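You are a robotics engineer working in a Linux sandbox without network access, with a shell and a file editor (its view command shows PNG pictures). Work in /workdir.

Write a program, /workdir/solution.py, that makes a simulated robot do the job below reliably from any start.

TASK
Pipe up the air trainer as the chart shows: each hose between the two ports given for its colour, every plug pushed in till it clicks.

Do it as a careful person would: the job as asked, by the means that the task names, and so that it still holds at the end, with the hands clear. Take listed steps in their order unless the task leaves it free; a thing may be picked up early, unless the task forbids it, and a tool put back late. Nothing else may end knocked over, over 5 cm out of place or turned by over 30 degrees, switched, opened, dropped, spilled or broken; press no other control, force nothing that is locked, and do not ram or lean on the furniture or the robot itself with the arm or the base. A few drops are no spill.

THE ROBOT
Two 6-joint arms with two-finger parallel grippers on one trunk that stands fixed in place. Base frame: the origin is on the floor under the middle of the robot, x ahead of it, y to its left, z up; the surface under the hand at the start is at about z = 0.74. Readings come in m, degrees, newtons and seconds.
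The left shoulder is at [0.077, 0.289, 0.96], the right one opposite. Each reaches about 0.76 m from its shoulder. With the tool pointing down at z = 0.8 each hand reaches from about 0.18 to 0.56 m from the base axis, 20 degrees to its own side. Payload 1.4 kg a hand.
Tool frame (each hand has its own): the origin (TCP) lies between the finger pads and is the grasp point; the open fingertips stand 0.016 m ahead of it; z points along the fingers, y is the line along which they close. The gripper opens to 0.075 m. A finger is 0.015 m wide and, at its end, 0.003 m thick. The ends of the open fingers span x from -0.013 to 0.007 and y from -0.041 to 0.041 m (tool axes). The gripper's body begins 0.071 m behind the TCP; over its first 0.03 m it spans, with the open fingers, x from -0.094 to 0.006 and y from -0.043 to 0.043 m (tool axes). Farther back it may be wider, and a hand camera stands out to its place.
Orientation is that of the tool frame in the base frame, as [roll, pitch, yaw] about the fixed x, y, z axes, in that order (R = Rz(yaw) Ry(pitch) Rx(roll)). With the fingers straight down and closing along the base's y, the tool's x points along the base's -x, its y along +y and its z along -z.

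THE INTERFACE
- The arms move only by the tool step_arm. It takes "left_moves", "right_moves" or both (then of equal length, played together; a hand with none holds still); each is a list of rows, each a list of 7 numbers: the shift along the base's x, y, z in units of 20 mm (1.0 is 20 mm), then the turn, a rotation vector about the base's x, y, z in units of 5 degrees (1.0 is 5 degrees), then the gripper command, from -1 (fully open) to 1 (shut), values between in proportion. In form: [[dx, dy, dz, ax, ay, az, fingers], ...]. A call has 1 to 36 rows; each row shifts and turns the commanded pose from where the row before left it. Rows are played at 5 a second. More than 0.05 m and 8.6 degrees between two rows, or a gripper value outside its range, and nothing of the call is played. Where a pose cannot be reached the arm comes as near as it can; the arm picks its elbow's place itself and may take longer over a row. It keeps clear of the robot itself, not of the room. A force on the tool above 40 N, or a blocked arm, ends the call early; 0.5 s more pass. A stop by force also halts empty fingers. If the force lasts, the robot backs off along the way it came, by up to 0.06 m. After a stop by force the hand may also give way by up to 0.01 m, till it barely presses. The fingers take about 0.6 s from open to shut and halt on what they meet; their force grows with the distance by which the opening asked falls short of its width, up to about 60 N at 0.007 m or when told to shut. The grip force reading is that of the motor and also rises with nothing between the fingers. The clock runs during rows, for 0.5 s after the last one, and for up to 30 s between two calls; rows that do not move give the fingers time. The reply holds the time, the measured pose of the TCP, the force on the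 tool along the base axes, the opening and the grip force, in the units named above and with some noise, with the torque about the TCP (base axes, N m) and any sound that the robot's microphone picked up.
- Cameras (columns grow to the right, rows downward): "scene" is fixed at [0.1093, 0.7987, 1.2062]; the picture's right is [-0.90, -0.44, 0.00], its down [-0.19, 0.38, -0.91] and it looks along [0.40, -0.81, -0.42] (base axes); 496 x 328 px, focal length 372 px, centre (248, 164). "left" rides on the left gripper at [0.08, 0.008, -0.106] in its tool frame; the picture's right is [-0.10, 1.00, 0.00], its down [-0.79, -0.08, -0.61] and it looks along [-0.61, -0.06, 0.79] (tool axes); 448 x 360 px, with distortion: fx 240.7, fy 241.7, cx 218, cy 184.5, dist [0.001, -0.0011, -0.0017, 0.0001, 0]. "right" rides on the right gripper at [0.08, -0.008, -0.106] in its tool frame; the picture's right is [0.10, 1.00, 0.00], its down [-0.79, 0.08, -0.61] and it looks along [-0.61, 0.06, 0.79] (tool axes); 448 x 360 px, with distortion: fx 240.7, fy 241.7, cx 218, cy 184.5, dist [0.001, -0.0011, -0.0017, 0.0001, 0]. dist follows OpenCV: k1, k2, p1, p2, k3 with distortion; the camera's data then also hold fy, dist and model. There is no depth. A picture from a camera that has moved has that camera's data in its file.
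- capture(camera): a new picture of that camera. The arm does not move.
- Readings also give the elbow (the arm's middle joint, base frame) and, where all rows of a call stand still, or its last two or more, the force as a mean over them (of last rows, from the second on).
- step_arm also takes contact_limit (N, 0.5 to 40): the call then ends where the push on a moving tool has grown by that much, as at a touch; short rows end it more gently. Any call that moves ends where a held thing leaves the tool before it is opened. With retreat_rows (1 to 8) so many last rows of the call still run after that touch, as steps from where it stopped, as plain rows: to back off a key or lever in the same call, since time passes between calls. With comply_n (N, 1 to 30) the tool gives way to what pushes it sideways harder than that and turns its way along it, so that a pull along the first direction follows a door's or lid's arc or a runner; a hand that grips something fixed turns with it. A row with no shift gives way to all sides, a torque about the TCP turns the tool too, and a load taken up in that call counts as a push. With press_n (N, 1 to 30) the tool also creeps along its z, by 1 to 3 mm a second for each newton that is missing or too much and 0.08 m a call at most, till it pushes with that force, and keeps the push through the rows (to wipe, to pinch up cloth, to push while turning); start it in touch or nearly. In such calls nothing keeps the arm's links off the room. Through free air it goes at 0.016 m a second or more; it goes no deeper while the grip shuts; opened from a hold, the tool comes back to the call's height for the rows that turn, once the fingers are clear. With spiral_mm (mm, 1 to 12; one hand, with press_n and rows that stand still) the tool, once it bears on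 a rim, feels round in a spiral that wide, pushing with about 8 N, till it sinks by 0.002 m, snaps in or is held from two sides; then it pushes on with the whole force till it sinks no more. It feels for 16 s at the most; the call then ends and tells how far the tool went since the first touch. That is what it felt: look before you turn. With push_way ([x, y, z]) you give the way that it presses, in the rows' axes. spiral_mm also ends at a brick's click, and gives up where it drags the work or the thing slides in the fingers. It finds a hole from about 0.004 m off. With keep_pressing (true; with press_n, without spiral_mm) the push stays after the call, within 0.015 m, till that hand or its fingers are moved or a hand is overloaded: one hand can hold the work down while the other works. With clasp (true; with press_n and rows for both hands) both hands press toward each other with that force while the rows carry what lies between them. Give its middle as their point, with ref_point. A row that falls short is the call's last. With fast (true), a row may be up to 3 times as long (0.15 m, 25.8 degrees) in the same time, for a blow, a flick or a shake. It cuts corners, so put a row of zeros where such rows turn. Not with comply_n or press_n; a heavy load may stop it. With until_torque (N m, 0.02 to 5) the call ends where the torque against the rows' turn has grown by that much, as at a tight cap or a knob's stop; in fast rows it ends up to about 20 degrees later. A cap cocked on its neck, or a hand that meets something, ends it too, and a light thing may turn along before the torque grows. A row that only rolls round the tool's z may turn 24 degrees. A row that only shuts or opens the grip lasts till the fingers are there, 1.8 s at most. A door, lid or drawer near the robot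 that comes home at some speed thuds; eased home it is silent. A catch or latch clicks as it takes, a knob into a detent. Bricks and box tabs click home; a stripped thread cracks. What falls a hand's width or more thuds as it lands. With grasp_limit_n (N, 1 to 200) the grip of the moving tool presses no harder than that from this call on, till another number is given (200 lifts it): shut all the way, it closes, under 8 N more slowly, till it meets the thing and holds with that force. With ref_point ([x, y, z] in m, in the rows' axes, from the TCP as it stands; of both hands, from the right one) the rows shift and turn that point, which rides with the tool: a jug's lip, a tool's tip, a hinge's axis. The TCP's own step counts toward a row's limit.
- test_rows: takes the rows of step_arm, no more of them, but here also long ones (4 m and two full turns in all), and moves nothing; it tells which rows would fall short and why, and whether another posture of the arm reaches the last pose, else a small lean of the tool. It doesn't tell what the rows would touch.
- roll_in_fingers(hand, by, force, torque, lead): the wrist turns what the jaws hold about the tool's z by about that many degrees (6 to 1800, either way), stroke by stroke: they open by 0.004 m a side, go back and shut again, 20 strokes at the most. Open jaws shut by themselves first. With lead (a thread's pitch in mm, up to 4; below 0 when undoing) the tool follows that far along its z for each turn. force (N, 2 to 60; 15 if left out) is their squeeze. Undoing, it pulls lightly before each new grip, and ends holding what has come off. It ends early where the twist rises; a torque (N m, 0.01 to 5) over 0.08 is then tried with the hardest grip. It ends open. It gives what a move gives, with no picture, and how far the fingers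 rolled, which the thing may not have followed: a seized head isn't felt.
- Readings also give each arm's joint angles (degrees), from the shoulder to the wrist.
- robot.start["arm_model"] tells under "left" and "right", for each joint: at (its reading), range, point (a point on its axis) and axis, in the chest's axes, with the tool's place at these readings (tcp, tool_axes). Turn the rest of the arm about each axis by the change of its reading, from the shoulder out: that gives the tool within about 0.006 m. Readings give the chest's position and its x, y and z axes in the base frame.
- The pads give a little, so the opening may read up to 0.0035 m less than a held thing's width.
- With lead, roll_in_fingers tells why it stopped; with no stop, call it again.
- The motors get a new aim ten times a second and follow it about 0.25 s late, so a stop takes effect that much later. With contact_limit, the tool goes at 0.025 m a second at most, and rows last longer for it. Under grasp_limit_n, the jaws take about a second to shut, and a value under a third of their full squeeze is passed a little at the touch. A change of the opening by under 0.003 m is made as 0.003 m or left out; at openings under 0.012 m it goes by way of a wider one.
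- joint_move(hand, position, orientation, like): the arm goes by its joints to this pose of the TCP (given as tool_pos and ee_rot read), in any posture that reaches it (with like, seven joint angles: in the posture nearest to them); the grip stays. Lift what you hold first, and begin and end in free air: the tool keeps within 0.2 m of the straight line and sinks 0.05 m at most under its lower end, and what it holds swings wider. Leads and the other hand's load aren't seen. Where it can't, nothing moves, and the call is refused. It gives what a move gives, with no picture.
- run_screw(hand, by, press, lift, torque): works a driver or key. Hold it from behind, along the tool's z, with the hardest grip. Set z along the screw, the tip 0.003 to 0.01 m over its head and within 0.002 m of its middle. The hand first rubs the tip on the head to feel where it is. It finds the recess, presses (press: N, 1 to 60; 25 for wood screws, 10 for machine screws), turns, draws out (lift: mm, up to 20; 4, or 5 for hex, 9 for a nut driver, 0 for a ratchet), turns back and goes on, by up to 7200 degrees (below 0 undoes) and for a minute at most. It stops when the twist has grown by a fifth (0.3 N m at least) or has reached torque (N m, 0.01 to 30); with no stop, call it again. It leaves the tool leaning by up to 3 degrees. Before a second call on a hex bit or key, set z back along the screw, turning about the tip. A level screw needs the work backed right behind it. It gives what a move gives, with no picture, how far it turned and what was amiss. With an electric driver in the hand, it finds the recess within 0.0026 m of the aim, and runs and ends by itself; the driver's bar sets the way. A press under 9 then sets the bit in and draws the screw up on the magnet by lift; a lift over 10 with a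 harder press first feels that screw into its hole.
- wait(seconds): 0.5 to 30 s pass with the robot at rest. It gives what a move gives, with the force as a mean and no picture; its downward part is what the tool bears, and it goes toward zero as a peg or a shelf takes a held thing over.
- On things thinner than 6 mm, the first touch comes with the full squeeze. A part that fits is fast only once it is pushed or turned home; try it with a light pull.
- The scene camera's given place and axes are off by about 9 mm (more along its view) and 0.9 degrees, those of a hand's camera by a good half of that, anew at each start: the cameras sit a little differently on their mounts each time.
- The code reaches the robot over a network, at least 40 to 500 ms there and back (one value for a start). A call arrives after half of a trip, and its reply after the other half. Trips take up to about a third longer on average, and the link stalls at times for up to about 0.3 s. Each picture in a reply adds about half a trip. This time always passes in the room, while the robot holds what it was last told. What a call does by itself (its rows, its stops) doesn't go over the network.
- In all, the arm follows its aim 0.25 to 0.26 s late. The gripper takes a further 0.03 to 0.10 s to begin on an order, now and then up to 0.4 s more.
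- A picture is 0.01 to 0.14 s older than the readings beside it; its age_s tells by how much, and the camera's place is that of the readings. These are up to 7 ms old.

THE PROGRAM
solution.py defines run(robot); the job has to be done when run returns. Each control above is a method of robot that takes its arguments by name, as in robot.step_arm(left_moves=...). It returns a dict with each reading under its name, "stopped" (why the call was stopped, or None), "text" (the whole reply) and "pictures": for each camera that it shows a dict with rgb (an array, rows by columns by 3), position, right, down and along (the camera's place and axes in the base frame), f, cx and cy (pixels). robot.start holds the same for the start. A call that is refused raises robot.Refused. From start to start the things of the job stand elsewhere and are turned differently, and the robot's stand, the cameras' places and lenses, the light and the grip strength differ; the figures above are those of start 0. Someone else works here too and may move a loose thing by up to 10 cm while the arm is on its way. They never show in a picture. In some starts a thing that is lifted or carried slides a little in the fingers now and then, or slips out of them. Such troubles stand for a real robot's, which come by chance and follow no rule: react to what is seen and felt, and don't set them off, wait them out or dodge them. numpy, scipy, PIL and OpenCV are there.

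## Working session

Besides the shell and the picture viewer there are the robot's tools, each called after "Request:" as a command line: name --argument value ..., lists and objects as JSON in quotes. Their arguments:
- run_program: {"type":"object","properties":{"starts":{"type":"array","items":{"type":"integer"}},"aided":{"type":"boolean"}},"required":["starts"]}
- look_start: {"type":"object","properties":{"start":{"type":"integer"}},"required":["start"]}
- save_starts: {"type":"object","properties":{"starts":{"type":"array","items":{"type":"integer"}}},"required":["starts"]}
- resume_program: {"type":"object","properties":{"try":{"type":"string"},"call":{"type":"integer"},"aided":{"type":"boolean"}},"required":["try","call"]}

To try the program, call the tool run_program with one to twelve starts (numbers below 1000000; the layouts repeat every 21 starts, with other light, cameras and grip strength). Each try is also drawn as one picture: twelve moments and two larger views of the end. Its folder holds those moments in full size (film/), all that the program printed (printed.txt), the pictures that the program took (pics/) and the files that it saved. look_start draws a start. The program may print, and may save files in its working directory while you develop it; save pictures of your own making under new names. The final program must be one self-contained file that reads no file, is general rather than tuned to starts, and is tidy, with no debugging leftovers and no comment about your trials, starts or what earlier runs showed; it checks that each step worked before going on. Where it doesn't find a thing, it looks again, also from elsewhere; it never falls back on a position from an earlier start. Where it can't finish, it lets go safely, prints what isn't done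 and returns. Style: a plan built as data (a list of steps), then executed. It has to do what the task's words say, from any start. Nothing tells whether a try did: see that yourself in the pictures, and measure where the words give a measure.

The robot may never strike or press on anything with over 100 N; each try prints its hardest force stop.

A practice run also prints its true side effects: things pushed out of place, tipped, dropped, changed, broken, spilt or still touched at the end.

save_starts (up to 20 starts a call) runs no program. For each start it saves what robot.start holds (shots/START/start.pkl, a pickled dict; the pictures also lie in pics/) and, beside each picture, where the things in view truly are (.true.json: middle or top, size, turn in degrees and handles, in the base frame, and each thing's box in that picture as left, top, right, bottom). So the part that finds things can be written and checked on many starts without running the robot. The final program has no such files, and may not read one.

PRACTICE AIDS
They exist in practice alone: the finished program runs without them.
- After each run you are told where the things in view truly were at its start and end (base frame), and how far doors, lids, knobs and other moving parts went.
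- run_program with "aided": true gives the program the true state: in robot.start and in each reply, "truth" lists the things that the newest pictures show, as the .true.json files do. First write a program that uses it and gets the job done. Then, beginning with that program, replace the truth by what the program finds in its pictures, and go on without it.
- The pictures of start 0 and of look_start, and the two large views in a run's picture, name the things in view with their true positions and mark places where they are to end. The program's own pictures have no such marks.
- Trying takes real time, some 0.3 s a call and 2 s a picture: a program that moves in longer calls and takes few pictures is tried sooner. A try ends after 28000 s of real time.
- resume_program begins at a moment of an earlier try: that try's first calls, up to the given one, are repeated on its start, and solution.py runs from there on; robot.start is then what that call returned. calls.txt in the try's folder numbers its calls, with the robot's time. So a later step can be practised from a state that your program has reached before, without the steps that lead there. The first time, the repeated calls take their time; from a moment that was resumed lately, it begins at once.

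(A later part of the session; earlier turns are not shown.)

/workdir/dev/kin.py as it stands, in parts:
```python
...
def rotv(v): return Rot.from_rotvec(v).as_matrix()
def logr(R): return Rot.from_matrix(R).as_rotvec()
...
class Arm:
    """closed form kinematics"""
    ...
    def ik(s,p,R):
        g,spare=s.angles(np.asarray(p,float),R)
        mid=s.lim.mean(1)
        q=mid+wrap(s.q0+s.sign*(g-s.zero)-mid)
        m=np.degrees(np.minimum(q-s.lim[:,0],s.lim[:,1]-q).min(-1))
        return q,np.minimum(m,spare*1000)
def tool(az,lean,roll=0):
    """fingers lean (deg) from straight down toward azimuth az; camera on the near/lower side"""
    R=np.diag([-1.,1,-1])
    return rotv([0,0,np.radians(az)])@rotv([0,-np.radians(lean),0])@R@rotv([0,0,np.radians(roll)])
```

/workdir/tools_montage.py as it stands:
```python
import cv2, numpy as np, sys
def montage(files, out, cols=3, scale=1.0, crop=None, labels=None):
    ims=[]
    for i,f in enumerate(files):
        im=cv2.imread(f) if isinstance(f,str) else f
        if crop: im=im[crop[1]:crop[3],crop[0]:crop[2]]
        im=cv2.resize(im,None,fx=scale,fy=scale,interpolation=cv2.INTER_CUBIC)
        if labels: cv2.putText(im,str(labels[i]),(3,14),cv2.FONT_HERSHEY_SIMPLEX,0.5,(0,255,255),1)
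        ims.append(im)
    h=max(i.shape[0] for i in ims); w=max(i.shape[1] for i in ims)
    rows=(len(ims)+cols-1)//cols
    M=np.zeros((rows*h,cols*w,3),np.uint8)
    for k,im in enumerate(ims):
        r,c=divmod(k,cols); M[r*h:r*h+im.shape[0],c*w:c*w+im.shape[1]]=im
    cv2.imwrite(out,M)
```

```bash
cd /workdir; cat > dev/base.py <<'E'
import pickle, time
class Ctl:
    def __init__(s,robot,model=None):
        s.r=robot; s.last=robot.start; s.log=[('start',{},robot.start)]
        s.arm={h:Arm(robot.start if 'arm_model' in robot.start else model,h) for h in ('left','right')}
        s.cmd={h:s.pose(h) for h in ('left','right')}
        s.g={h:1-2*min(1,s.last[h+'_opening']/0.075) for h in ('left','right')}
        s.truth=robot.start.get('truth')
    def call(s,name,**kw):
        r=getattr(s.r,name)(**kw); s.log.append((name,kw,r))
        if 'left_tool_pos' in r: s.last=r
        if 'truth' in r: s.truth=r['truth']
        return r
    def pose(s,h):
        return np.array(s.last[h+'_tool_pos']),Rot.from_euler('xyz',s.last[h+'_ee_rot'],degrees=True).as_matrix()
    def notes(s,r):
        return [l for l in r['text'].split('\n') if not any(l.startswith(k) for k in ('t:','left_','right_','chest','left joints','right joints'))]
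    def move(s,h,p=None,R=None,g=None,step=0.03,turn=6,still=0,**kw):
        p0,R0=s.cmd[h]
        p=p0 if p is None else np.asarray(p,float); R=R0 if R is None else R
        if g is not None: s.g[h]=g
        d=p-p0; w=np.degrees(logr(R@R0.T))
        n=max(1,int(np.ceil(max(np.linalg.norm(d)/step,np.linalg.norm(w)/turn))))
        n=min(n,36-still)
        m=min(s.arm[h].ik(p0+d*t,rotv(np.radians(w)*t)@R0)[1] for t in np.linspace(0,1,n+1))
        rows=[[float(x) for x in (*(d/n/0.02),*(w/n/5),s.g[h])]]*n+[[0,0,0,0,0,0,s.g[h]]]*still
        r=s.call('step_arm',**{h+'_moves':rows},**kw)
        p1,R1=s.pose(h)
        s.cmd[h]=(p,R)
        if r['stopped'] or 'out of reach' in r['text'] or 'press_n' in kw: s.cmd[h]=(p1,R1)
        print(len(s.log)-1,h,'t',r['t'],'to',np.round(p,4),'m %.0f'%m,'err mm',np.round((p1-p)*1e3,1),'deg',np.round(np.degrees(logr(R1@R.T)),1),'F',r[h+'_contact_force'],'open',r[h+'_opening'],r[h+'_grip_force'],'stop',r['stopped'],s.notes(r))
        return r
    def cap(s,c):
        return s.call('capture',camera=c)
    def plugs(s,col):
        return [t for t in s.truth if t['name']==col+' hose plug']
    def show(s,col):
        for t in s.truth:
            if t['name'].startswith(col): print('     ',{k:v for k,v in t.items() if k not in ('box','size','foot_top_z')})
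    def save(s,name='log.pkl'):
        pickle.dump(s.log,open(name,'wb'))
def opening(w): return 1-2*w/0.075
E
cat > dev/e2.py <<'E'
def run(robot):
    c=Ctl(robot)
    try:
        print(type(c.truth), str(c.truth)[:300])
        P=np.array([0.359,0.337,0.747]); az=-8
        d=np.array([np.cos(np.radians(az)),np.sin(np.radians(az)),0])
        G=P+d*0.008
        c.move('right',[0.36,-0.02,0.90],tool(60,55),-1)
        c.move('left',G+[0,0,0.10],tool(az,-20),opening(0.04))
        c.move('left',G+[0,0,0.035],tool(az,-30),still=2); c.cap('left')
        c.move('left',G+[0,0,-0.005],tool(az,-30),step=0.01,contact_limit=6); c.cap('left'); c.cap('scene')
        c.move('left',c.pose('left')[0]+[0,0,0.001],still=1)
        c.move('left',g=1,still=2); c.cap('left'); c.show('blue')
        c.move('left',G+[0,0,0.06]); c.cap('left'); c.cap('scene'); c.show('blue')
        c.move('left',G+[0,0,0.12],tool(az,15)); c.cap('scene'); c.show('blue')
        c.move('left',[0.38,0.3,0.9],tool(az,60)); c.cap('left'); c.cap('right'); c.cap('scene'); c.show('blue')
        c.move('left',[0.38,0.25,1.05],tool(az,60)); c.cap('left'); c.cap('right'); c.cap('scene'); c.show('blue')
        c.move('left',[0.38,0.25,1.15],tool(az,60)); c.cap('left'); c.cap('right'); c.cap('scene'); c.show('blue')
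        for i in range(3):
            c.cap('scene'); c.show('blue')
    finally:
        c.save()
E
cat dev/kin.py dev/base.py dev/e2.py > solution.py
```

```text
(no output)
```

Request:
run_program --starts '[0]' --aided true

```text
start 0: the program ran to its end; ended at 28 s after 30 calls; force stops 0; side effects: air blue hose b is still touched; picture: runs/005_start0/film.png
truly, at the start (base frame, m): blue hose middle [0.475, 0.349, 0.743]; blue hose plug middle [0.367, 0.392, 0.747], turned -98.0 degrees; blue hose plug middle [0.359, 0.337, 0.747], turned -98.0 degrees; green hose middle [0.51, 0.26, 0.743]; green hose plug middle [0.429, 0.292, 0.747], turned -97.0 degrees; green hose plug middle [0.422, 0.237, 0.747], turned -97.0 degrees; red hose middle [0.536, -0.309, 0.743]; red hose plug middle [0.447, -0.287, 0.747], turned -86.0 degrees; red hose plug middle [0.45, -0.342, 0.747], turned -86.0 degrees; yellow hose middle [0.502, -0.436, 0.743]; yellow hose plug middle [0.411, -0.42, 0.747], turned -82.0 degrees; yellow hose plug middle [0.418, -0.475, 0.747], turned -83.0 degrees; trainer push button middle [0.475, 0.04, 0.799], slid to -0.0 (shut 0.0, open 0.004)
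truly, at the end (base frame, m): blue hose middle [0.43, 0.252, 1.034]; blue hose plug middle [0.434, 0.268, 0.831], turned 130.0 degrees; blue hose plug middle [0.387, 0.248, 1.143], turned -96.0 degrees; green hose middle [0.516, 0.265, 0.743]; green hose plug middle [0.429, 0.292, 0.747], turned -97.0 degrees; green hose plug middle [0.436, 0.233, 0.747], turned -94.0 degrees; red hose middle [0.536, -0.309, 0.743]; red hose plug middle [0.447, -0.287, 0.747], turned -86.0 degrees; red hose plug middle [0.45, -0.342, 0.747], turned -86.0 degrees; yellow hose middle [0.502, -0.436, 0.743]; trainer push button middle [0.475, 0.04, 0.799], slid to -0.0 (shut 0.0, open 0.004); piping chart middle [0.747, -0.103, 0.873], turned -96.0 degrees
truly, parts that move: trainer push button slides from 0 (shut) to 4 (open) mm: -0 at the start, -0 to -0 on the way, -0 at the end
] F [3.5, 1.3, -0.9] open 0.0129 60.3 stop None []
      {'name': 'blue hose', 'centre': [0.446, 0.315, 0.838], 'corners': [[0.375, 0.376, 0.747], [0.388, 0.303, 0.913], [0.5, 0.293, 0.85], [0.504, 0.299, 0.822]], 'top_z': 0.937}
      {'name': 'blue hose plug', 'centre': [0.359, 0.392, 0.747], 'yaw': -135.0, 'tilt': 90}
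      {'name': 'blue hose plug', 'centre': [0.387, 0.303, 0.89], 'yaw': -95.0, 'tilt': 2}
20 left t 23.6 to [0.38 0.25 1.05] m 16 err mm [ 5.2 -1.2  2.7] deg [-0.1 -1.9 -0.4] F [-2.4, 1.5, -3.7] open 0.0129 60.0 stop None []
      {'name': 'blue hose', 'centre': [0.444, 0.241, 0.955], 'corners': [[0.389, 0.249, 1.066], [0.389, 0.249, 1.066], [0.481, 0.228, 0.949], [0.481, 0.228, 0.949]], 'top_z': 1.088}
      {'name': 'blue hose plug', 'centre': [0.415, 0.233, 0.764], 'yaw': 149.0, 'tilt': 21}
      {'name': 'blue hose plug', 'centre': [0.389, 0.249, 1.043], 'yaw': -96.0, 'tilt': 2}
24 left t 26.0 to [0.38 0.25 1.15] m 45 err mm [ 4.5 -0.6  1.6] deg [-0.  -1.7  0. ] F [-2.2, 1.4, -3.9] open 0.0129 59.9 stop None []
      {'name': 'blue hose', 'centre': [0.429, 0.252, 1.034], 'corners': [[0.387, 0.249, 1.166], [0.387, 0.249, 1.166], [0.446, 0.239, 1.026], [0.431, 0.267, 0.854]], 'top_z': 1.185}
      {'name': 'blue hose plug', 'centre': [0.431, 0.267, 0.831], 'yaw': 130.0, 'tilt': 2}
      {'name': 'blue hose plug', 'centre': [0.387, 0.248, 1.143], 'yaw': -96.0, 'tilt': 2}
      {'name': 'blue hose', 'centre': [0.436, 0.256, 1.036], 'corners': [[0.447, 0.277, 0.857], [0.387, 0.249, 1.166], [0.387, 0.249, 1.166], [0.453, 0.243, 1.028]], 'top_z': 1.185}
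      {'name': 'blue hose plug', 'centre': [0.448, 0.278, 0.834], 'yaw': 130.0, 'tilt': 3}
      {'name': 'blue hose plug', 'centre': [0.387, 0.248, 1.143], 'yaw': -96.0, 'tilt': 2}
      {'name': 'blue hose', 'centre': [0.42, 0.243, 1.033], 'corners': [[0.387, 0.249, 1.166], [0.387, 0.249, 1.166], [0.437, 0.23, 1.025], [0.436, 0.232, 1.054]], 'top_z': 1.185}
      {'name': 'blue hose plug', 'centre': [0.409, 0.245, 0.83], 'yaw': 129.0, 'tilt': 7}
      {'name': 'blue hose plug', 'centre': [0.387, 0.248, 1.143], 'yaw': -96.0, 'tilt': 2}
      {'name': 'blue hose', 'centre': [0.418, 0.242, 1.033], 'corners': [[0.387, 0.249, 1.166], [0.387, 0.249, 1.166], [0.435, 0.229, 1.024], [0.434, 0.232, 1.058]], 'top_z': 1.185}
      {'name': 'blue hose plug', 'centre': [0.405, 0.244, 0.83], 'yaw': 129.0, 'tilt': 7}
      {'name': 'blue hose plug', 'centre': [0.387, 0.248, 1.143], 'yaw': -96.0, 'tilt': 2}
```

```bash
cd /workdir; head -30 runs/005_start0/printed.txt | cut -c1-260; python3 -c "
from tools_montage import *
import glob
f=sorted(glob.glob('runs/005_start0/pics/*.png'))[3:]
montage(f[:16],'tmp/m1.png',4,1.0,labels=[x.split('/')[-1] for x in f])
"
```

```text
<class 'list'> [{'name': 'blue hose', 'centre': [0.475, 0.349, 0.743], 'corners': [[0.39, 0.389, 0.747], [0.382, 0.333, 0.747], [0.542, 0.32, 0.742], [0.551, 0.359, 0.742]], 'top_z': 0.747}, {'name': 'blue hose plug', 'centre': [0.367, 0.392, 0.747], 'size': [
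1 right t 3.4 to [ 0.36 -0.02  0.9 ] m 6 err mm [-3.4 -5.6 -5.1] deg [-1.5  2.2 -1.7] F [-0.3, 0.7, 2.5] open 0.075 0.0 stop None []
2 left t 6.0 to [0.3669 0.3359 0.847 ] m 10 err mm [ 0.9 -3.2  0.2] deg [-0.1 -0.7  1.3] F [-6.1, -0.7, 0.5] open 0.0399 0.0 stop None []
3 left t 7.7 to [0.3669 0.3359 0.782 ] m 13 err mm [ 1.1 -0.4 -0.1] deg [-0.7 -0.7 -0.2] F [-7.5, 0.9, 2.2] open 0.0399 0.1 stop None []
5 left t 10.2 to [0.3669 0.3359 0.742 ] m 13 err mm [-1.9 -0.8 18.8] deg [-0.8  0.5 -0.1] F [9.5, 0.1, -0.6] open 0.0399 0.1 stop stopped in row 5 (left hand): the force on the tool changed by as much as was asked; the commanded pose now lies on the row's line
8 left t 12.0 to [0.365  0.3351 0.7618] m 15 err mm [ 1.2 -0.1 -0.9] deg [ 0.1 -0.2 -0.1] F [3.9, -0.5, -0.3] open 0.0399 0.0 stop None []
9 left t 13.7 to [0.365  0.3351 0.7618] m 15 err mm [ 1.2 -0.6 -0.9] deg [ 0.1 -0.2 -0.2] F [1.0, 0.5, 0.8] open 0.0129 59.9 stop None []
      {'name': 'blue hose', 'centre': [0.475, 0.349, 0.743], 'corners': [[0.39, 0.389, 0.747], [0.382, 0.334, 0.747], [0.542, 0.32, 0.742], [0.551, 0.36, 0.742]], 'top_z': 0.747}
      {'name': 'blue hose plug', 'centre': [0.367, 0.392, 0.747], 'yaw': -98.0, 'tilt': 90}
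      {'name': 'blue hose plug', 'centre': [0.359, 0.336, 0.747], 'yaw': -96.0, 'tilt': 90}
11 left t 15.1 to [0.3669 0.3359 0.807 ] m 8 err mm [ 4.9 -0.3 -6.6] deg [ 0.2 -1.1 -0.1] F [0.9, -0.4, -3.0] open 0.0129 60.6 stop None []
      {'name': 'blue hose', 'centre': [0.476, 0.351, 0.754], 'corners': [[0.39, 0.389, 0.747], [0.386, 0.334, 0.788], [0.54, 0.322, 0.746], [0.551, 0.362, 0.742]], 'top_z': 0.788}
      {'name': 'blue hose plug', 'centre': [0.367, 0.392, 0.747], 'yaw': -98.0, 'tilt': 90}
      {'name': 'blue hose plug', 'centre': [0.363, 0.336, 0.788], 'yaw': -96.0, 'tilt': 90}
14 left t 18.1 to [0.3669 0.3359 0.867 ] m 8 err mm [-3.2  1.9 -2.3] deg [0.9 1.4 1.2] F [4.9, -0.2, -0.5] open 0.0129 60.5 stop None []
      {'name': 'blue hose', 'centre': [0.469, 0.345, 0.809], 'corners': [[0.389, 0.393, 0.747], [0.384, 0.335, 0.869], [0.528, 0.317, 0.818], [0.536, 0.338, 0.787]], 'top_z': 0.88}
      {'name': 'blue hose plug', 'centre': [0.367, 0.398, 0.747], 'yaw': -103.0, 'tilt': 90}
      {'name': 'blue hose plug', 'centre': [0.367, 0.337, 0.852], 'yaw': -94.0, 'tilt': 46}
16 left t 20.8 to [0.38 0.3  0.9 ] m 16 err mm [-5.3  2.8 -9.8] deg [0.7 2.4 0.9] F [3.5, 1.3, -0.9] open 0.0129 60.3 stop None []
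      {'name': 'blue hose', 'centre': [0.446, 0.315, 0.838], 'corners': [[0.375, 0.376, 0.747], [0.388, 0.303, 0.913], [0.5, 0.293, 0.85], [0.504, 0.299, 0.822]], 'top_z': 0.937}
      {'name': 'blue hose plug', 'centre': [0.359, 0.392, 0.747], 'yaw': -135.0, 'tilt': 90}
      {'name': 'blue hose plug', 'centre': [0.387, 0.303, 0.89], 'yaw': -95.0, 'tilt': 2}
20 left t 23.6 to [0.38 0.25 1.05] m 16 err mm [ 5.2 -1.2  2.7] deg [-0.1 -1.9 -0.4] F [-2.4, 1.5, -3.7] open 0.0129 60.0 stop None []
      {'name': 'blue hose', 'centre': [0.444, 0.241, 0.955], 'corners': [[0.389, 0.249, 1.066], [0.389, 0.249, 1.066], [0.481, 0.228, 0.949], [0.481, 0.228, 0.949]], 'top_z': 1.088}
      {'name': 'blue hose plug', 'centre': [0.415, 0.233, 0.764], 'yaw': 149.0, 'tilt': 21}
      {'name': 'blue hose plug', 'centre': [0.389, 0.249, 1.043], 'yaw': -96.0, 'tilt': 2}
24 left t 26.0 to [0.38 0.25 1.15] m 45 err mm [ 4.5 -0.6  1.6] deg [-0.  -1.7  0. ] F [-2.2, 1.4, -3.9] open 0.0129 59.9 stop None []
      {'name': 'blue hose', 'centre': [0.429, 0.252, 1.034], 'corners': [[0.387, 0.249, 1.166], [0.387, 0.249, 1.166], [0.446, 0.239, 1.026], [0.431, 0.267, 0.854]], 'top_z': 1.185}
      {'name': 'blue hose plug', 'centre': [0.431, 0.267, 0.831], 'yaw': 130.0, 'tilt': 2}
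      {'name': 'blue hose plug', 'centre': [0.387, 0.248, 1.143], 'yaw': -96.0, 'tilt': 2}
```

View /workdir/tmp/m1.png

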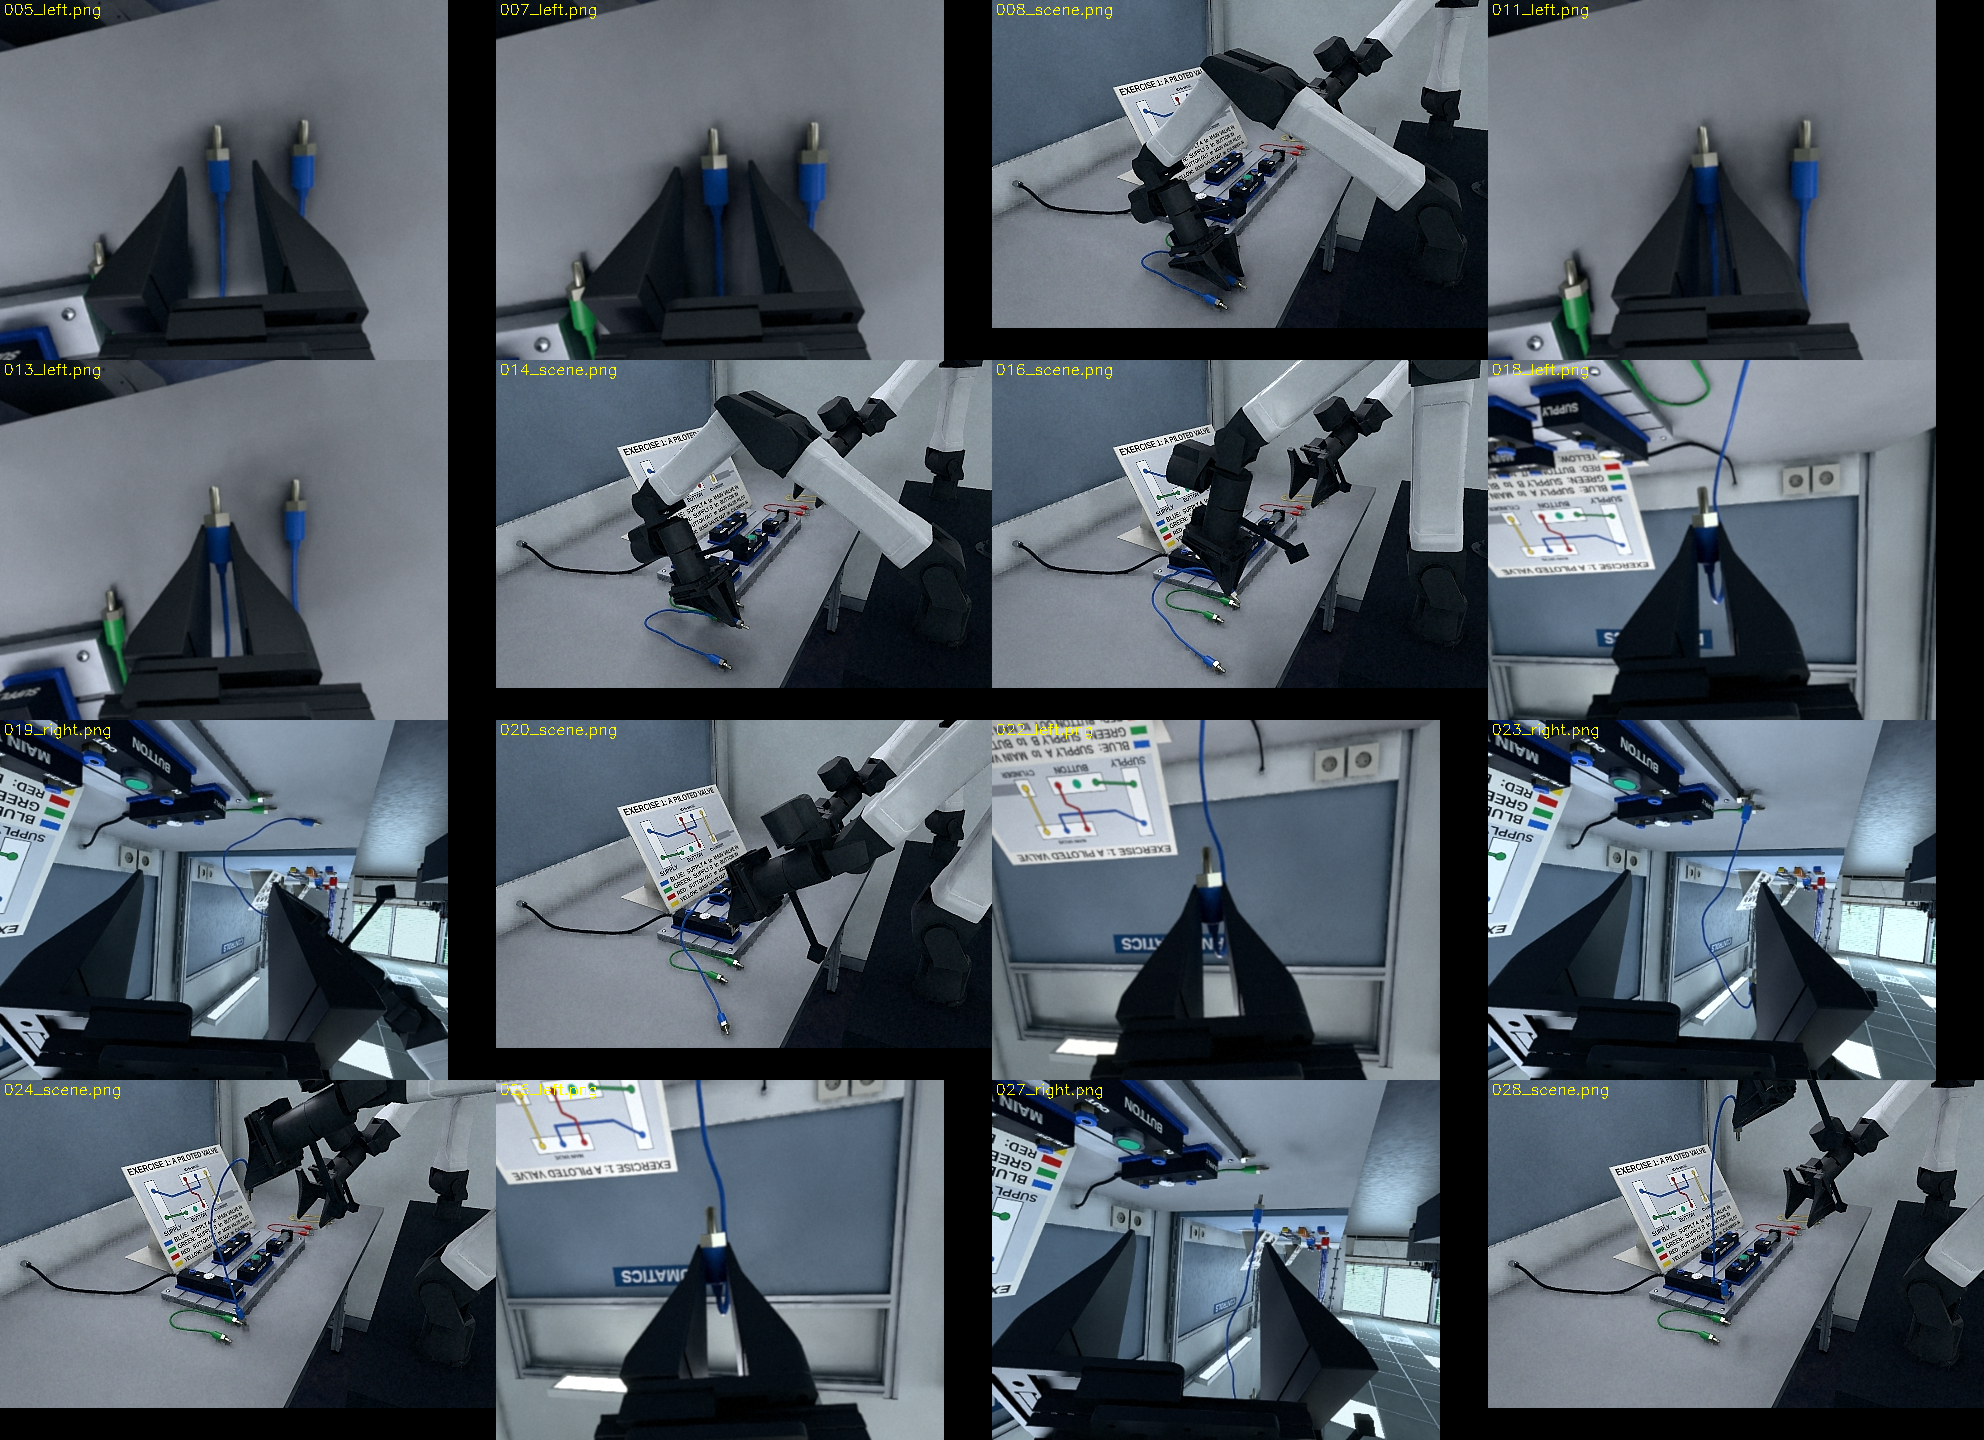

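```bash
cd /workdir; cat > dev/ba0.py <<'E'
import sys; sys.path.insert(0,'dev')
from kin import *
import json
from scipy.optimize import least_squares
P='runs/004_start0/pics/'
obs={'010_left':dict(bO=(15,147),bI=(129,143),B=(239,149),A=(240,230),btn=(69,146)),
'012_left':dict(bO=(72,149),bI=(187,141),B=(301,143),mO=(39,243),btn=(127,145)),
'015_left':dict(C=(39,153),bO=(127,134),bI=(242,112),B=(364,102),A=(345,193),mP=(195,217),btn=(183,122)),
'028_right':dict(C=(302,189),bO=(374,193),btn=(414,195)),
'030_right':dict(bO=(346,172),mO=(247,249),btn=(390,173),bI=(433,177)),
'017_left':dict(C=(151,146),bO=(223,121),bI=(379,73),btn=(289,99)),
'032_right':dict(C=(136,86),bO=(242,119),mO=(101,134),mI=(158,145),mP=(204,153),btn=(286,131),bI=(315,141))}
cams={}
for k in obs:
    im=cv2.imread(P+k+'.png').astype(float); j=json.load(open(P+k+'.json')); cams[k]=j
    for n,(u,v) in obs[k].items():
        if k[:3] in('017','032'): continue
        for it in range(5):
            yy,xx=np.mgrid[:360,:448]
            if n=='btn': w=(np.hypot(xx-u,yy-v)<16)*np.clip(im[...,1]-im[...,2]-30,0,30)
            else: w=(np.hypot(xx-u,yy-v)<4.5)*np.clip(70-(im[...,0]-im[...,2]),0,40)
            u,v=(w*xx).sum()/w.sum(),(w*yy).sum()/w.sum()
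        obs[k][n]=(u,v)
names=['A','B','bI','bO','mP','mI','mO','C']
X0=np.array([[.56,.15],[.475,.15],[.475,.075],[.475,.005],[.55,.03],[.55,0],[.55,-.04],[.475,-.07]])
def pts(x):
    D={n:np.r_[x[2*i:2*i+2],x[16]] for i,n in enumerate(names)}; D['btn']=np.array([.475,.04,x[17]]); return D
def res(x):
    D=pts(x); r=[]
    for i,k in enumerate(obs):
        j=cams[k]; e=x[18+6*i:24+6*i]; R=rotv(e[3:])@np.array([j['right'],j['down'],j['along']]).T; c=np.array(j['position'])+e[:3]
        for n,uv in obs[k].items():
            q=R.T@(D[n]-c); r+=list((np.array([j['f']*q[0]/q[2]+j['cx'],j['fy']*q[1]/q[2]+j['cy']])-uv)/0.7)
        r+=list(e[:3]/0.006)+list(e[3:]/0.04)
    r+=[(x[17]-0.802)/0.003,(x[4]-x[6])/0.0003]
    return np.array(r)
s=least_squares(res,np.r_[X0.ravel(),.797,.802,np.zeros(6*len(obs))],x_scale=0.01)
for n,p in pts(s.x).items(): print(n,np.round(p,4))
print(s.cost)
for i,k in enumerate(obs): print(k,np.round(s.x[18+6*i:21+6*i]*1e3,1),np.round(np.degrees(s.x[21+6*i:24+6*i]),1))
E
python3 dev/ba0.py
```

```text
A [0.574  0.1704 0.8034]
B [0.4851 0.1712 0.8034]
bI [0.4758 0.0854 0.8034]
bO [ 0.4758 -0.0069  0.8034]
mP [0.5807 0.0197 0.8034]
mI [ 0.5828 -0.0366  0.8034]
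mO [ 0.5817 -0.0928  0.8034]
C [ 0.477  -0.0886  0.8034]
btn [0.475  0.04   0.8026]
17.29523302901412
010_left [-1.6 -1.8 -2.6] [-0.2 -0.2  1.9]
012_left [ 1.4 -0.3 -1.5] [-0.5  0.2  1.8]
015_left [-1.  -5.6 -0.5] [ 0.1 -0.   2.4]
028_right [ 2.1  1.2 -1.2] [ 1.9 -0.8 -1.4]
030_right [0.9 1.7 0.1] [ 1.9 -0.7 -1.1]
017_left [-5.6  7.1 -0.5] [-1.9  1.4 -1.2]
032_right [-6.8 -0.4  3.6] [1.7 0.1 0.6]
```

```bash
cd /workdir; python3 - <<'E'
import pickle
L=pickle.load(open('runs/005_start0/log.pkl','rb'))
for i in (10,11,12,14,15,16,17):
    n,kw,r=L[i]; print(i,n,[ (t['name'][:9],t['centre']) for t in r['truth'] if t['name'].startswith('blue hose p')], r.get('t'))
print(L[5][2]['text'])
print({k:v for k,v in L[12][2]['pictures']['left'].items() if k!='rgb'}, L[12][2]['taken'])
E
cat > dev/e3.py <<'E'
def run(robot):
    c=Ctl(robot); t0=time.time()
    try:
        P=np.array([0.359,0.337,0.747]); az=-8
        d=np.array([np.cos(np.radians(az)),np.sin(np.radians(az)),0])
        R=tool(az,-40)
        G=P+d*0.009-R@[-0.004,0,0.010]
        c.move('right',[0.42,0.02,0.88],tool(70,50),-1)
        c.move('left',G+[-0.03,0,0.08],tool(az,-25),opening(0.04))
        c.move('left',G+[0,0,0.025],R,still=2); c.cap('left')
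        c.move('left',G+[0,0,-0.012],R,step=0.004,contact_limit=6); c.cap('left'); c.cap('scene')
        c.move('left',g=1,still=2); c.cap('left'); c.show('blue')
        c.move('left',G+[0,0,0.04]); c.show('blue')
        c.move('left',G+[0,0,0.12],tool(az,15));
        R=tool(-15,50)
        B=np.array([0.485,0.170,0.802])
        c.move('left',[0.42,0.25,0.9],R); 
        c.move('left',B+[0,0,0.06],R,still=2); c.cap('left'); c.cap('right'); c.show('blue')
        print('real',time.time()-t0)
        for k in range(6):
            pl=max(c.plugs('blue'),key=lambda t:t['centre'][2])
            e=B+[0,0,0.033]-pl['centre']; print('   plug err',np.round(e*1e3),pl['tilt'],pl['yaw'])
            c.move('left',c.cmd['left'][0]+e,step=0.01,still=2)
        c.cap('left'); c.cap('right');c.show('blue')
        print('real',time.time()-t0)
        c.move('left',still=2,press_n=25,spiral_mm=5,push_way=[0,0,-1]); c.show('blue')
        c.cap('left'); c.cap('right');c.show('blue')
        print('real',time.time()-t0)
    finally:
        c.save()
E
cat dev/kin.py dev/base.py dev/e3.py > solution.py
```

```text
10 capture [('blue hose', [0.367, 0.392, 0.747]), ('blue hose', [0.359, 0.336, 0.747])] None
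11 step_arm [('blue hose', [0.367, 0.392, 0.747]), ('blue hose', [0.364, 0.336, 0.786])] 15.1
12 capture [('blue hose', [0.367, 0.392, 0.747]), ('blue hose', [0.363, 0.336, 0.788])] None
14 step_arm [('blue hose', [0.367, 0.398, 0.747]), ('blue hose', [0.364, 0.337, 0.852])] 18.1
15 capture [('blue hose', [0.367, 0.398, 0.747]), ('blue hose', [0.367, 0.337, 0.852])] None
16 step_arm [('blue hose', [0.36, 0.393, 0.747]), ('blue hose', [0.382, 0.303, 0.884])] 20.8
17 capture [('blue hose', [0.36, 0.393, 0.747]), ('blue hose', [0.387, 0.303, 0.889])] None
t: 10.2
left_tool_pos: [0.365, 0.3351, 0.7608]
left_ee_rot: [-179.0, -30.4, 171.4]
left_contact_force: [9.5, 0.1, -0.6]
left_wrist_torque: [-0.08, 0.02, 0.09]
left_opening: 0.0399
left_grip_force: 0.1
left_joint angles: [-2.7, 61.9, 0.0, 75.2, 72.9, 94.7, -9.8]
left_elbow: [0.3129, 0.3118, 1.085]
right_tool_pos: [0.3598, -0.0216, 0.899]
right_ee_rot: [179.2, 54.3, -121.5]
right_contact_force: [-0.1, -0.1, 0.5]
right_wrist_torque: [0.01, 0.02, 0.01]
right_opening: 0.075
right_grip_force: 0.0
right_joint angles: [36.9, 4.7, 0.0, 134.3, -11.1, 71.8, -13.1]
right_elbow: [0.093, -0.2751, 1.223]
left joints allow a turn about the tool's z of: [110.0, -130.0]
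chest position: [-0.0, -0.0002, 0.9602]
chest axes: [[1.0, 0.0, 0.0], [0.0, 1.0, 0.0], [0.0, 0.0, 1.0]]
stopped in row 5 (left hand): the force on the tool changed by as much as was asked; the commanded pose now lies on the row's line, as far along as the tool got
{'position': array([0.3553, 0.3466, 0.9335]), 'right': array([ 0.2266,  0.9721, -0.0605]), 'down': array([ 0.9661, -0.2165,  0.1405]), 'along': array([ 0.1235, -0.0902, -0.9882]), 'f': 240.7, 'cx': 218.0, 'cy': 184.5, 'fy': 241.7, 'dist': array([ 0.001 , -0.0011, -0.0017,  0.0001,  0.    ]), 'model': 'radial', 'age_s': 0.117} 
```

Request:
run_program --starts '[0]' --aided true

```text
start 0: the program ran to its end; ended at 39 s after 26 calls; force stops 0; side effects: air blue hose b is still touched; picture: runs/006_start0/film.png
truly, at the start (base frame, m): blue hose middle [0.475, 0.349, 0.743]; blue hose plug middle [0.367, 0.392, 0.747], turned -98.0 degrees; blue hose plug middle [0.359, 0.337, 0.747], turned -98.0 degrees; green hose middle [0.51, 0.26, 0.743]; green hose plug middle [0.429, 0.292, 0.747], turned -97.0 degrees; green hose plug middle [0.422, 0.237, 0.747], turned -97.0 degrees; red hose middle [0.536, -0.309, 0.743]; red hose plug middle [0.447, -0.287, 0.747], turned -86.0 degrees; red hose plug middle [0.45, -0.342, 0.747], turned -86.0 degrees; yellow hose middle [0.502, -0.436, 0.743]; yellow hose plug middle [0.411, -0.42, 0.747], turned -82.0 degrees; yellow hose plug middle [0.418, -0.475, 0.747], turned -83.0 degrees; trainer push button middle [0.475, 0.04, 0.799], slid to -0.0 (shut 0.0, open 0.004)
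truly, at the end (base frame, m): blue hose middle [0.537, 0.23, 0.793]; blue hose plug middle [0.433, 0.329, 0.747], turned 148.0 degrees; blue hose plug middle [0.486, 0.17, 0.818], turned -102.0 degrees; green hose middle [0.508, 0.265, 0.743]; green hose plug middle [0.427, 0.306, 0.747], turned -101.0 degrees; green hose plug middle [0.422, 0.237, 0.747], turned -97.0 degrees; trainer push button middle [0.475, 0.04, 0.799], slid to -0.0 (shut 0.0, open 0.004); piping chart middle [0.747, -0.103, 0.873], turned -96.0 degrees
truly, parts that move: trainer push button slides from 0 (shut) to 4 (open) mm: -0 at the start, -0 to -0 on the way, -0 at the end
1 -0.1] F [-0.2, 1.1, 3.2] open 0.0123 59.7 stop None []
   plug err [-3. -1. -3.] 1 -104.0
17 left t 23.9 to [0.471 0.171 0.839] m 43 err mm [-0.7  1.4 -0.2] deg [ 0.4 -0.  -0.1] F [0.0, 1.2, 3.9] open 0.0123 60.3 stop None []
   plug err [-1.  1.  0.] 1 -104.0
18 left t 25.2 to [0.47  0.172 0.839] m 42 err mm [-1.1  1.6 -2.1] deg [ 0.5  0.1 -0.1] F [2.4, 0.4, 0.4] open 0.0123 59.7 stop None []
   plug err [1. 1. 2.] 1 -104.0
19 left t 26.5 to [0.471 0.173 0.841] m 42 err mm [-1.6  1.6 -3.2] deg [ 0.4 -0.   0.1] F [0.7, -0.4, -3.4] open 0.0123 60.5 stop None []
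   plug err [1. 1. 2.] 1 -104.0
20 left t 27.8 to [0.472 0.174 0.843] m 43 err mm [-0.4  0.6 -2.5] deg [ 0.3 -0.5  0.2] F [0.8, 0.5, -4.1] open 0.0123 60.1 stop None []
   plug err [-1.  1. -1.] 1 -104.0
21 left t 29.1 to [0.471 0.175 0.842] m 43 err mm [ 0.4  0.9 -1.5] deg [ 0.3 -0.4  0.3] F [4.7, -1.4, -3.0] open 0.0123 60.4 stop None []
      {'name': 'blue hose', 'centre': [0.535, 0.228, 0.804], 'corners': [[0.452, 0.316, 0.747], [0.452, 0.316, 0.747], [0.486, 0.17, 0.859], [0.595, 0.211, 0.803]], 'top_z': 0.884}
      {'name': 'blue hose plug', 'centre': [0.433, 0.329, 0.747], 'yaw': -135.0, 'tilt': 90}
      {'name': 'blue hose plug', 'centre': [0.486, 0.17, 0.836], 'yaw': -104.0, 'tilt': 1}
real 66.87619018554688
24 left t 38.0 to [0.471 0.175 0.842] m 43 err mm [  0.3   0.1 -23.7] deg [-2.3 -7.5  0.1] F [-11.4, 3.5, 4.6] open 0.0123 60.2 stop stopped in row 3 (left hand): it sank and bears again, or is held from two sides; the commanded pose is now the measured one ['the left tool went since the first touch: [-0.0016, 0.0005, -0.007]', 'stopped in row 3 (left hand): it sank and bears again, or is held from two sides; the commanded pose is now the measured one']
      {'name': 'blue hose', 'centre': [0.537, 0.23, 0.793], 'corners': [[0.452, 0.316, 0.747], [0.452, 0.316, 0.747], [0.487, 0.17, 0.841], [0.6, 0.214, 0.79]], 'top_z': 0.866}
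      {'name': 'blue hose plug', 'centre': [0.433, 0.329, 0.747], 'yaw': 154.0, 'tilt': 90}
      {'name': 'blue hose plug', 'centre': [0.486, 0.17, 0.818], 'yaw': -102.0, 'tilt': 3}
      {'name': 'blue hose', 'centre': [0.537, 0.23, 0.793], 'corners': [[0.452, 0.316, 0.747], [0.452, 0.316, 0.747], [0.487, 0.17, 0.841], [0.6, 0.214, 0.79]], 'top_z': 0.866}
      {'name': 'blue hose plug', 'centre': [0.433, 0.329, 0.747], 'yaw': 148.0, 'tilt': 90}
      {'name': 'blue hose plug', 'centre': [0.486, 0.17, 0.818], 'yaw': -102.0, 'tilt': 3}
real 91.32961940765381
```

```bash
cd /workdir; cat > v.sh <<'E'
#!/bin/bash
# montage of a run's pictures: v.sh RUN first count [cols] [scale]
python3 - "$@" <<'P'
import sys,glob
from tools_montage import *
a=sys.argv[1:]
d=sorted(glob.glob('runs/'+a[0]+'*'))[-1]
f=sorted(glob.glob(d+'/pics/*.png'))
print(d,len(f))
f=f[int(a[1]):][:int(a[2])]
montage(f,'tmp/m1.png',int(a[3]) if len(a)>3 else 4,float(a[4]) if len(a)>4 else 1.0,labels=[x.split('/')[-1] for x in f])
P
E
chmod +x v.sh; cat runs/006*/printed.txt | grep -v "'blue hose'," | cut -c1-330; ./v.sh 006 3 12
```

```text
1 right t 3.6 to [0.42 0.02 0.88] m 6 err mm [-0.2 -1.4  0.2] deg [-0.4  0.7 -1. ] F [0.7, 1.0, 2.3] open 0.075 0.0 stop None []
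2 left t 6.2 to [0.3412 0.3353 0.8372] m 10 err mm [-1.2 -3.8  1.1] deg [-0.1 -0.3  1.2] F [-5.4, -0.8, 1.1] open 0.0399 0.0 stop None []
3 left t 7.5 to [0.3712 0.3353 0.7822] m -3 err mm [ 0.4 -0.7  1. ] deg [-1.1 -3.2 -0.2] F [-7.4, 1.2, 2.0] open 0.0399 0.1 stop None ['left hand out of reach, approached as far as the arm can: row 3 (row 3: joint 4 at its end (1 is at the shoulder); short by 0.005 m and 1.0 degrees)']
5 left t 10.2 to [0.3712 0.3353 0.7452] m 1 err mm [-5.5 -0.4 23.6] deg [-0.6  0.6  0.2] F [9.7, 0.7, -0.3] open 0.0399 0.1 stop stopped in row 8 (left hand): the force on the tool changed by as much as was asked; the commanded pose now lies on the row's line, as far along as the tool got ["stopped in row 8 (left hand): the forc
8 left t 12.5 to [0.3657 0.3349 0.7688] m -0 err mm [-1.2 -0.7  0.4] deg [-0.2  0.2  0.1] F [-0.3, -1.5, 1.5] open 0.0123 60.0 stop None []
      {'name': 'blue hose plug', 'centre': [0.367, 0.392, 0.747], 'yaw': -98.0, 'tilt': 90}
      {'name': 'blue hose plug', 'centre': [0.358, 0.334, 0.747], 'yaw': -96.0, 'tilt': 90}
10 left t 13.7 to [0.3712 0.3353 0.7972] m -5 err mm [ -6.3  -0.8 -21.5] deg [-0.2 -0.6  0.2] F [9.2, -0.3, -4.1] open 0.0123 60.0 stop None ['left hand out of reach, approached as far as the arm can: row 1 (row 1: joint 4 at its end (1 is at the shoulder); short by 0.021 m and 0.0 degrees)']
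      {'name': 'blue hose plug', 'centre': [0.367, 0.392, 0.747], 'yaw': -98.0, 'tilt': 90}
      {'name': 'blue hose plug', 'centre': [0.359, 0.334, 0.753], 'yaw': -96.0, 'tilt': 89}
11 left t 16.4 to [0.3712 0.3353 0.8772] m -0 err mm [-3.3  2.  -1. ] deg [0.8 1.  0.8] F [4.6, 0.1, 0.2] open 0.0123 59.5 stop None []
12 left t 18.3 to [0.42 0.25 0.9 ] m 34 err mm [-5.7  4.3 -6.9] deg [1.1 1.9 0.2] F [4.0, 0.5, 0.3] open 0.0123 60.0 stop None []
13 left t 20.2 to [0.485 0.17  0.862] m 34 err mm [-3.6  2.6 -2.4] deg [ 0.6  0.4 -0.2] F [-5.0, 2.7, 0.8] open 0.0123 60.3 stop None []
      {'name': 'blue hose plug', 'centre': [0.415, 0.339, 0.749], 'yaw': -137.0, 'tilt': 75}
      {'name': 'blue hose plug', 'centre': [0.496, 0.168, 0.855], 'yaw': -104.0, 'tilt': 1}
real 44.961777687072754
   plug err [-11.   2. -20.] 1 -104.0
16 left t 22.6 to [0.474 0.172 0.842] m 43 err mm [-1.8  2.1 -0.7] deg [ 0.5  0.1 -0.1] F [-0.2, 1.1, 3.2] open 0.0123 59.7 stop None []
   plug err [-3. -1. -3.] 1 -104.0
17 left t 23.9 to [0.471 0.171 0.839] m 43 err mm [-0.7  1.4 -0.2] deg [ 0.4 -0.  -0.1] F [0.0, 1.2, 3.9] open 0.0123 60.3 stop None []
   plug err [-1.  1.  0.] 1 -104.0
18 left t 25.2 to [0.47  0.172 0.839] m 42 err mm [-1.1  1.6 -2.1] deg [ 0.5  0.1 -0.1] F [2.4, 0.4, 0.4] open 0.0123 59.7 stop None []
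   plug err [1. 1. 2.] 1 -104.0
19 left t 26.5 to [0.471 0.173 0.841] m 42 err mm [-1.6  1.6 -3.2] deg [ 0.4 -0.   0.1] F [0.7, -0.4, -3.4] open 0.0123 60.5 stop None []
   plug err [1. 1. 2.] 1 -104.0
20 left t 27.8 to [0.472 0.174 0.843] m 43 err mm [-0.4  0.6 -2.5] deg [ 0.3 -0.5  0.2] F [0.8, 0.5, -4.1] open 0.0123 60.1 stop None []
   plug err [-1.  1. -1.] 1 -104.0
21 left t 29.1 to [0.471 0.175 0.842] m 43 err mm [ 0.4  0.9 -1.5] deg [ 0.3 -0.4  0.3] F [4.7, -1.4, -3.0] open 0.0123 60.4 stop None []
      {'name': 'blue hose plug', 'centre': [0.433, 0.329, 0.747], 'yaw': -135.0, 'tilt': 90}
      {'name': 'blue hose plug', 'centre': [0.486, 0.17, 0.836], 'yaw': -104.0, 'tilt': 1}
real 66.87619018554688
24 left t 38.0 to [0.471 0.175 0.842] m 43 err mm [  0.3   0.1 -23.7] deg [-2.3 -7.5  0.1] F [-11.4, 3.5, 4.6] open 0.0123 60.2 stop stopped in row 3 (left hand): it sank and bears again, or is held from two sides; the commanded pose is now the measured one ['the left tool went since the first touch: [-0.0016, 0.0005, -0.007]', 
      {'name': 'blue hose plug', 'centre': [0.433, 0.329, 0.747], 'yaw': 154.0, 'tilt': 90}
      {'name': 'blue hose plug', 'centre': [0.486, 0.17, 0.818], 'yaw': -102.0, 'tilt': 3}
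      {'name': 'blue hose plug', 'centre': [0.433, 0.329, 0.747], 'yaw': 148.0, 'tilt': 90}
      {'name': 'blue hose plug', 'centre': [0.486, 0.17, 0.818], 'yaw': -102.0, 'tilt': 3}
real 91.32961940765381
runs/006_start0 13
```

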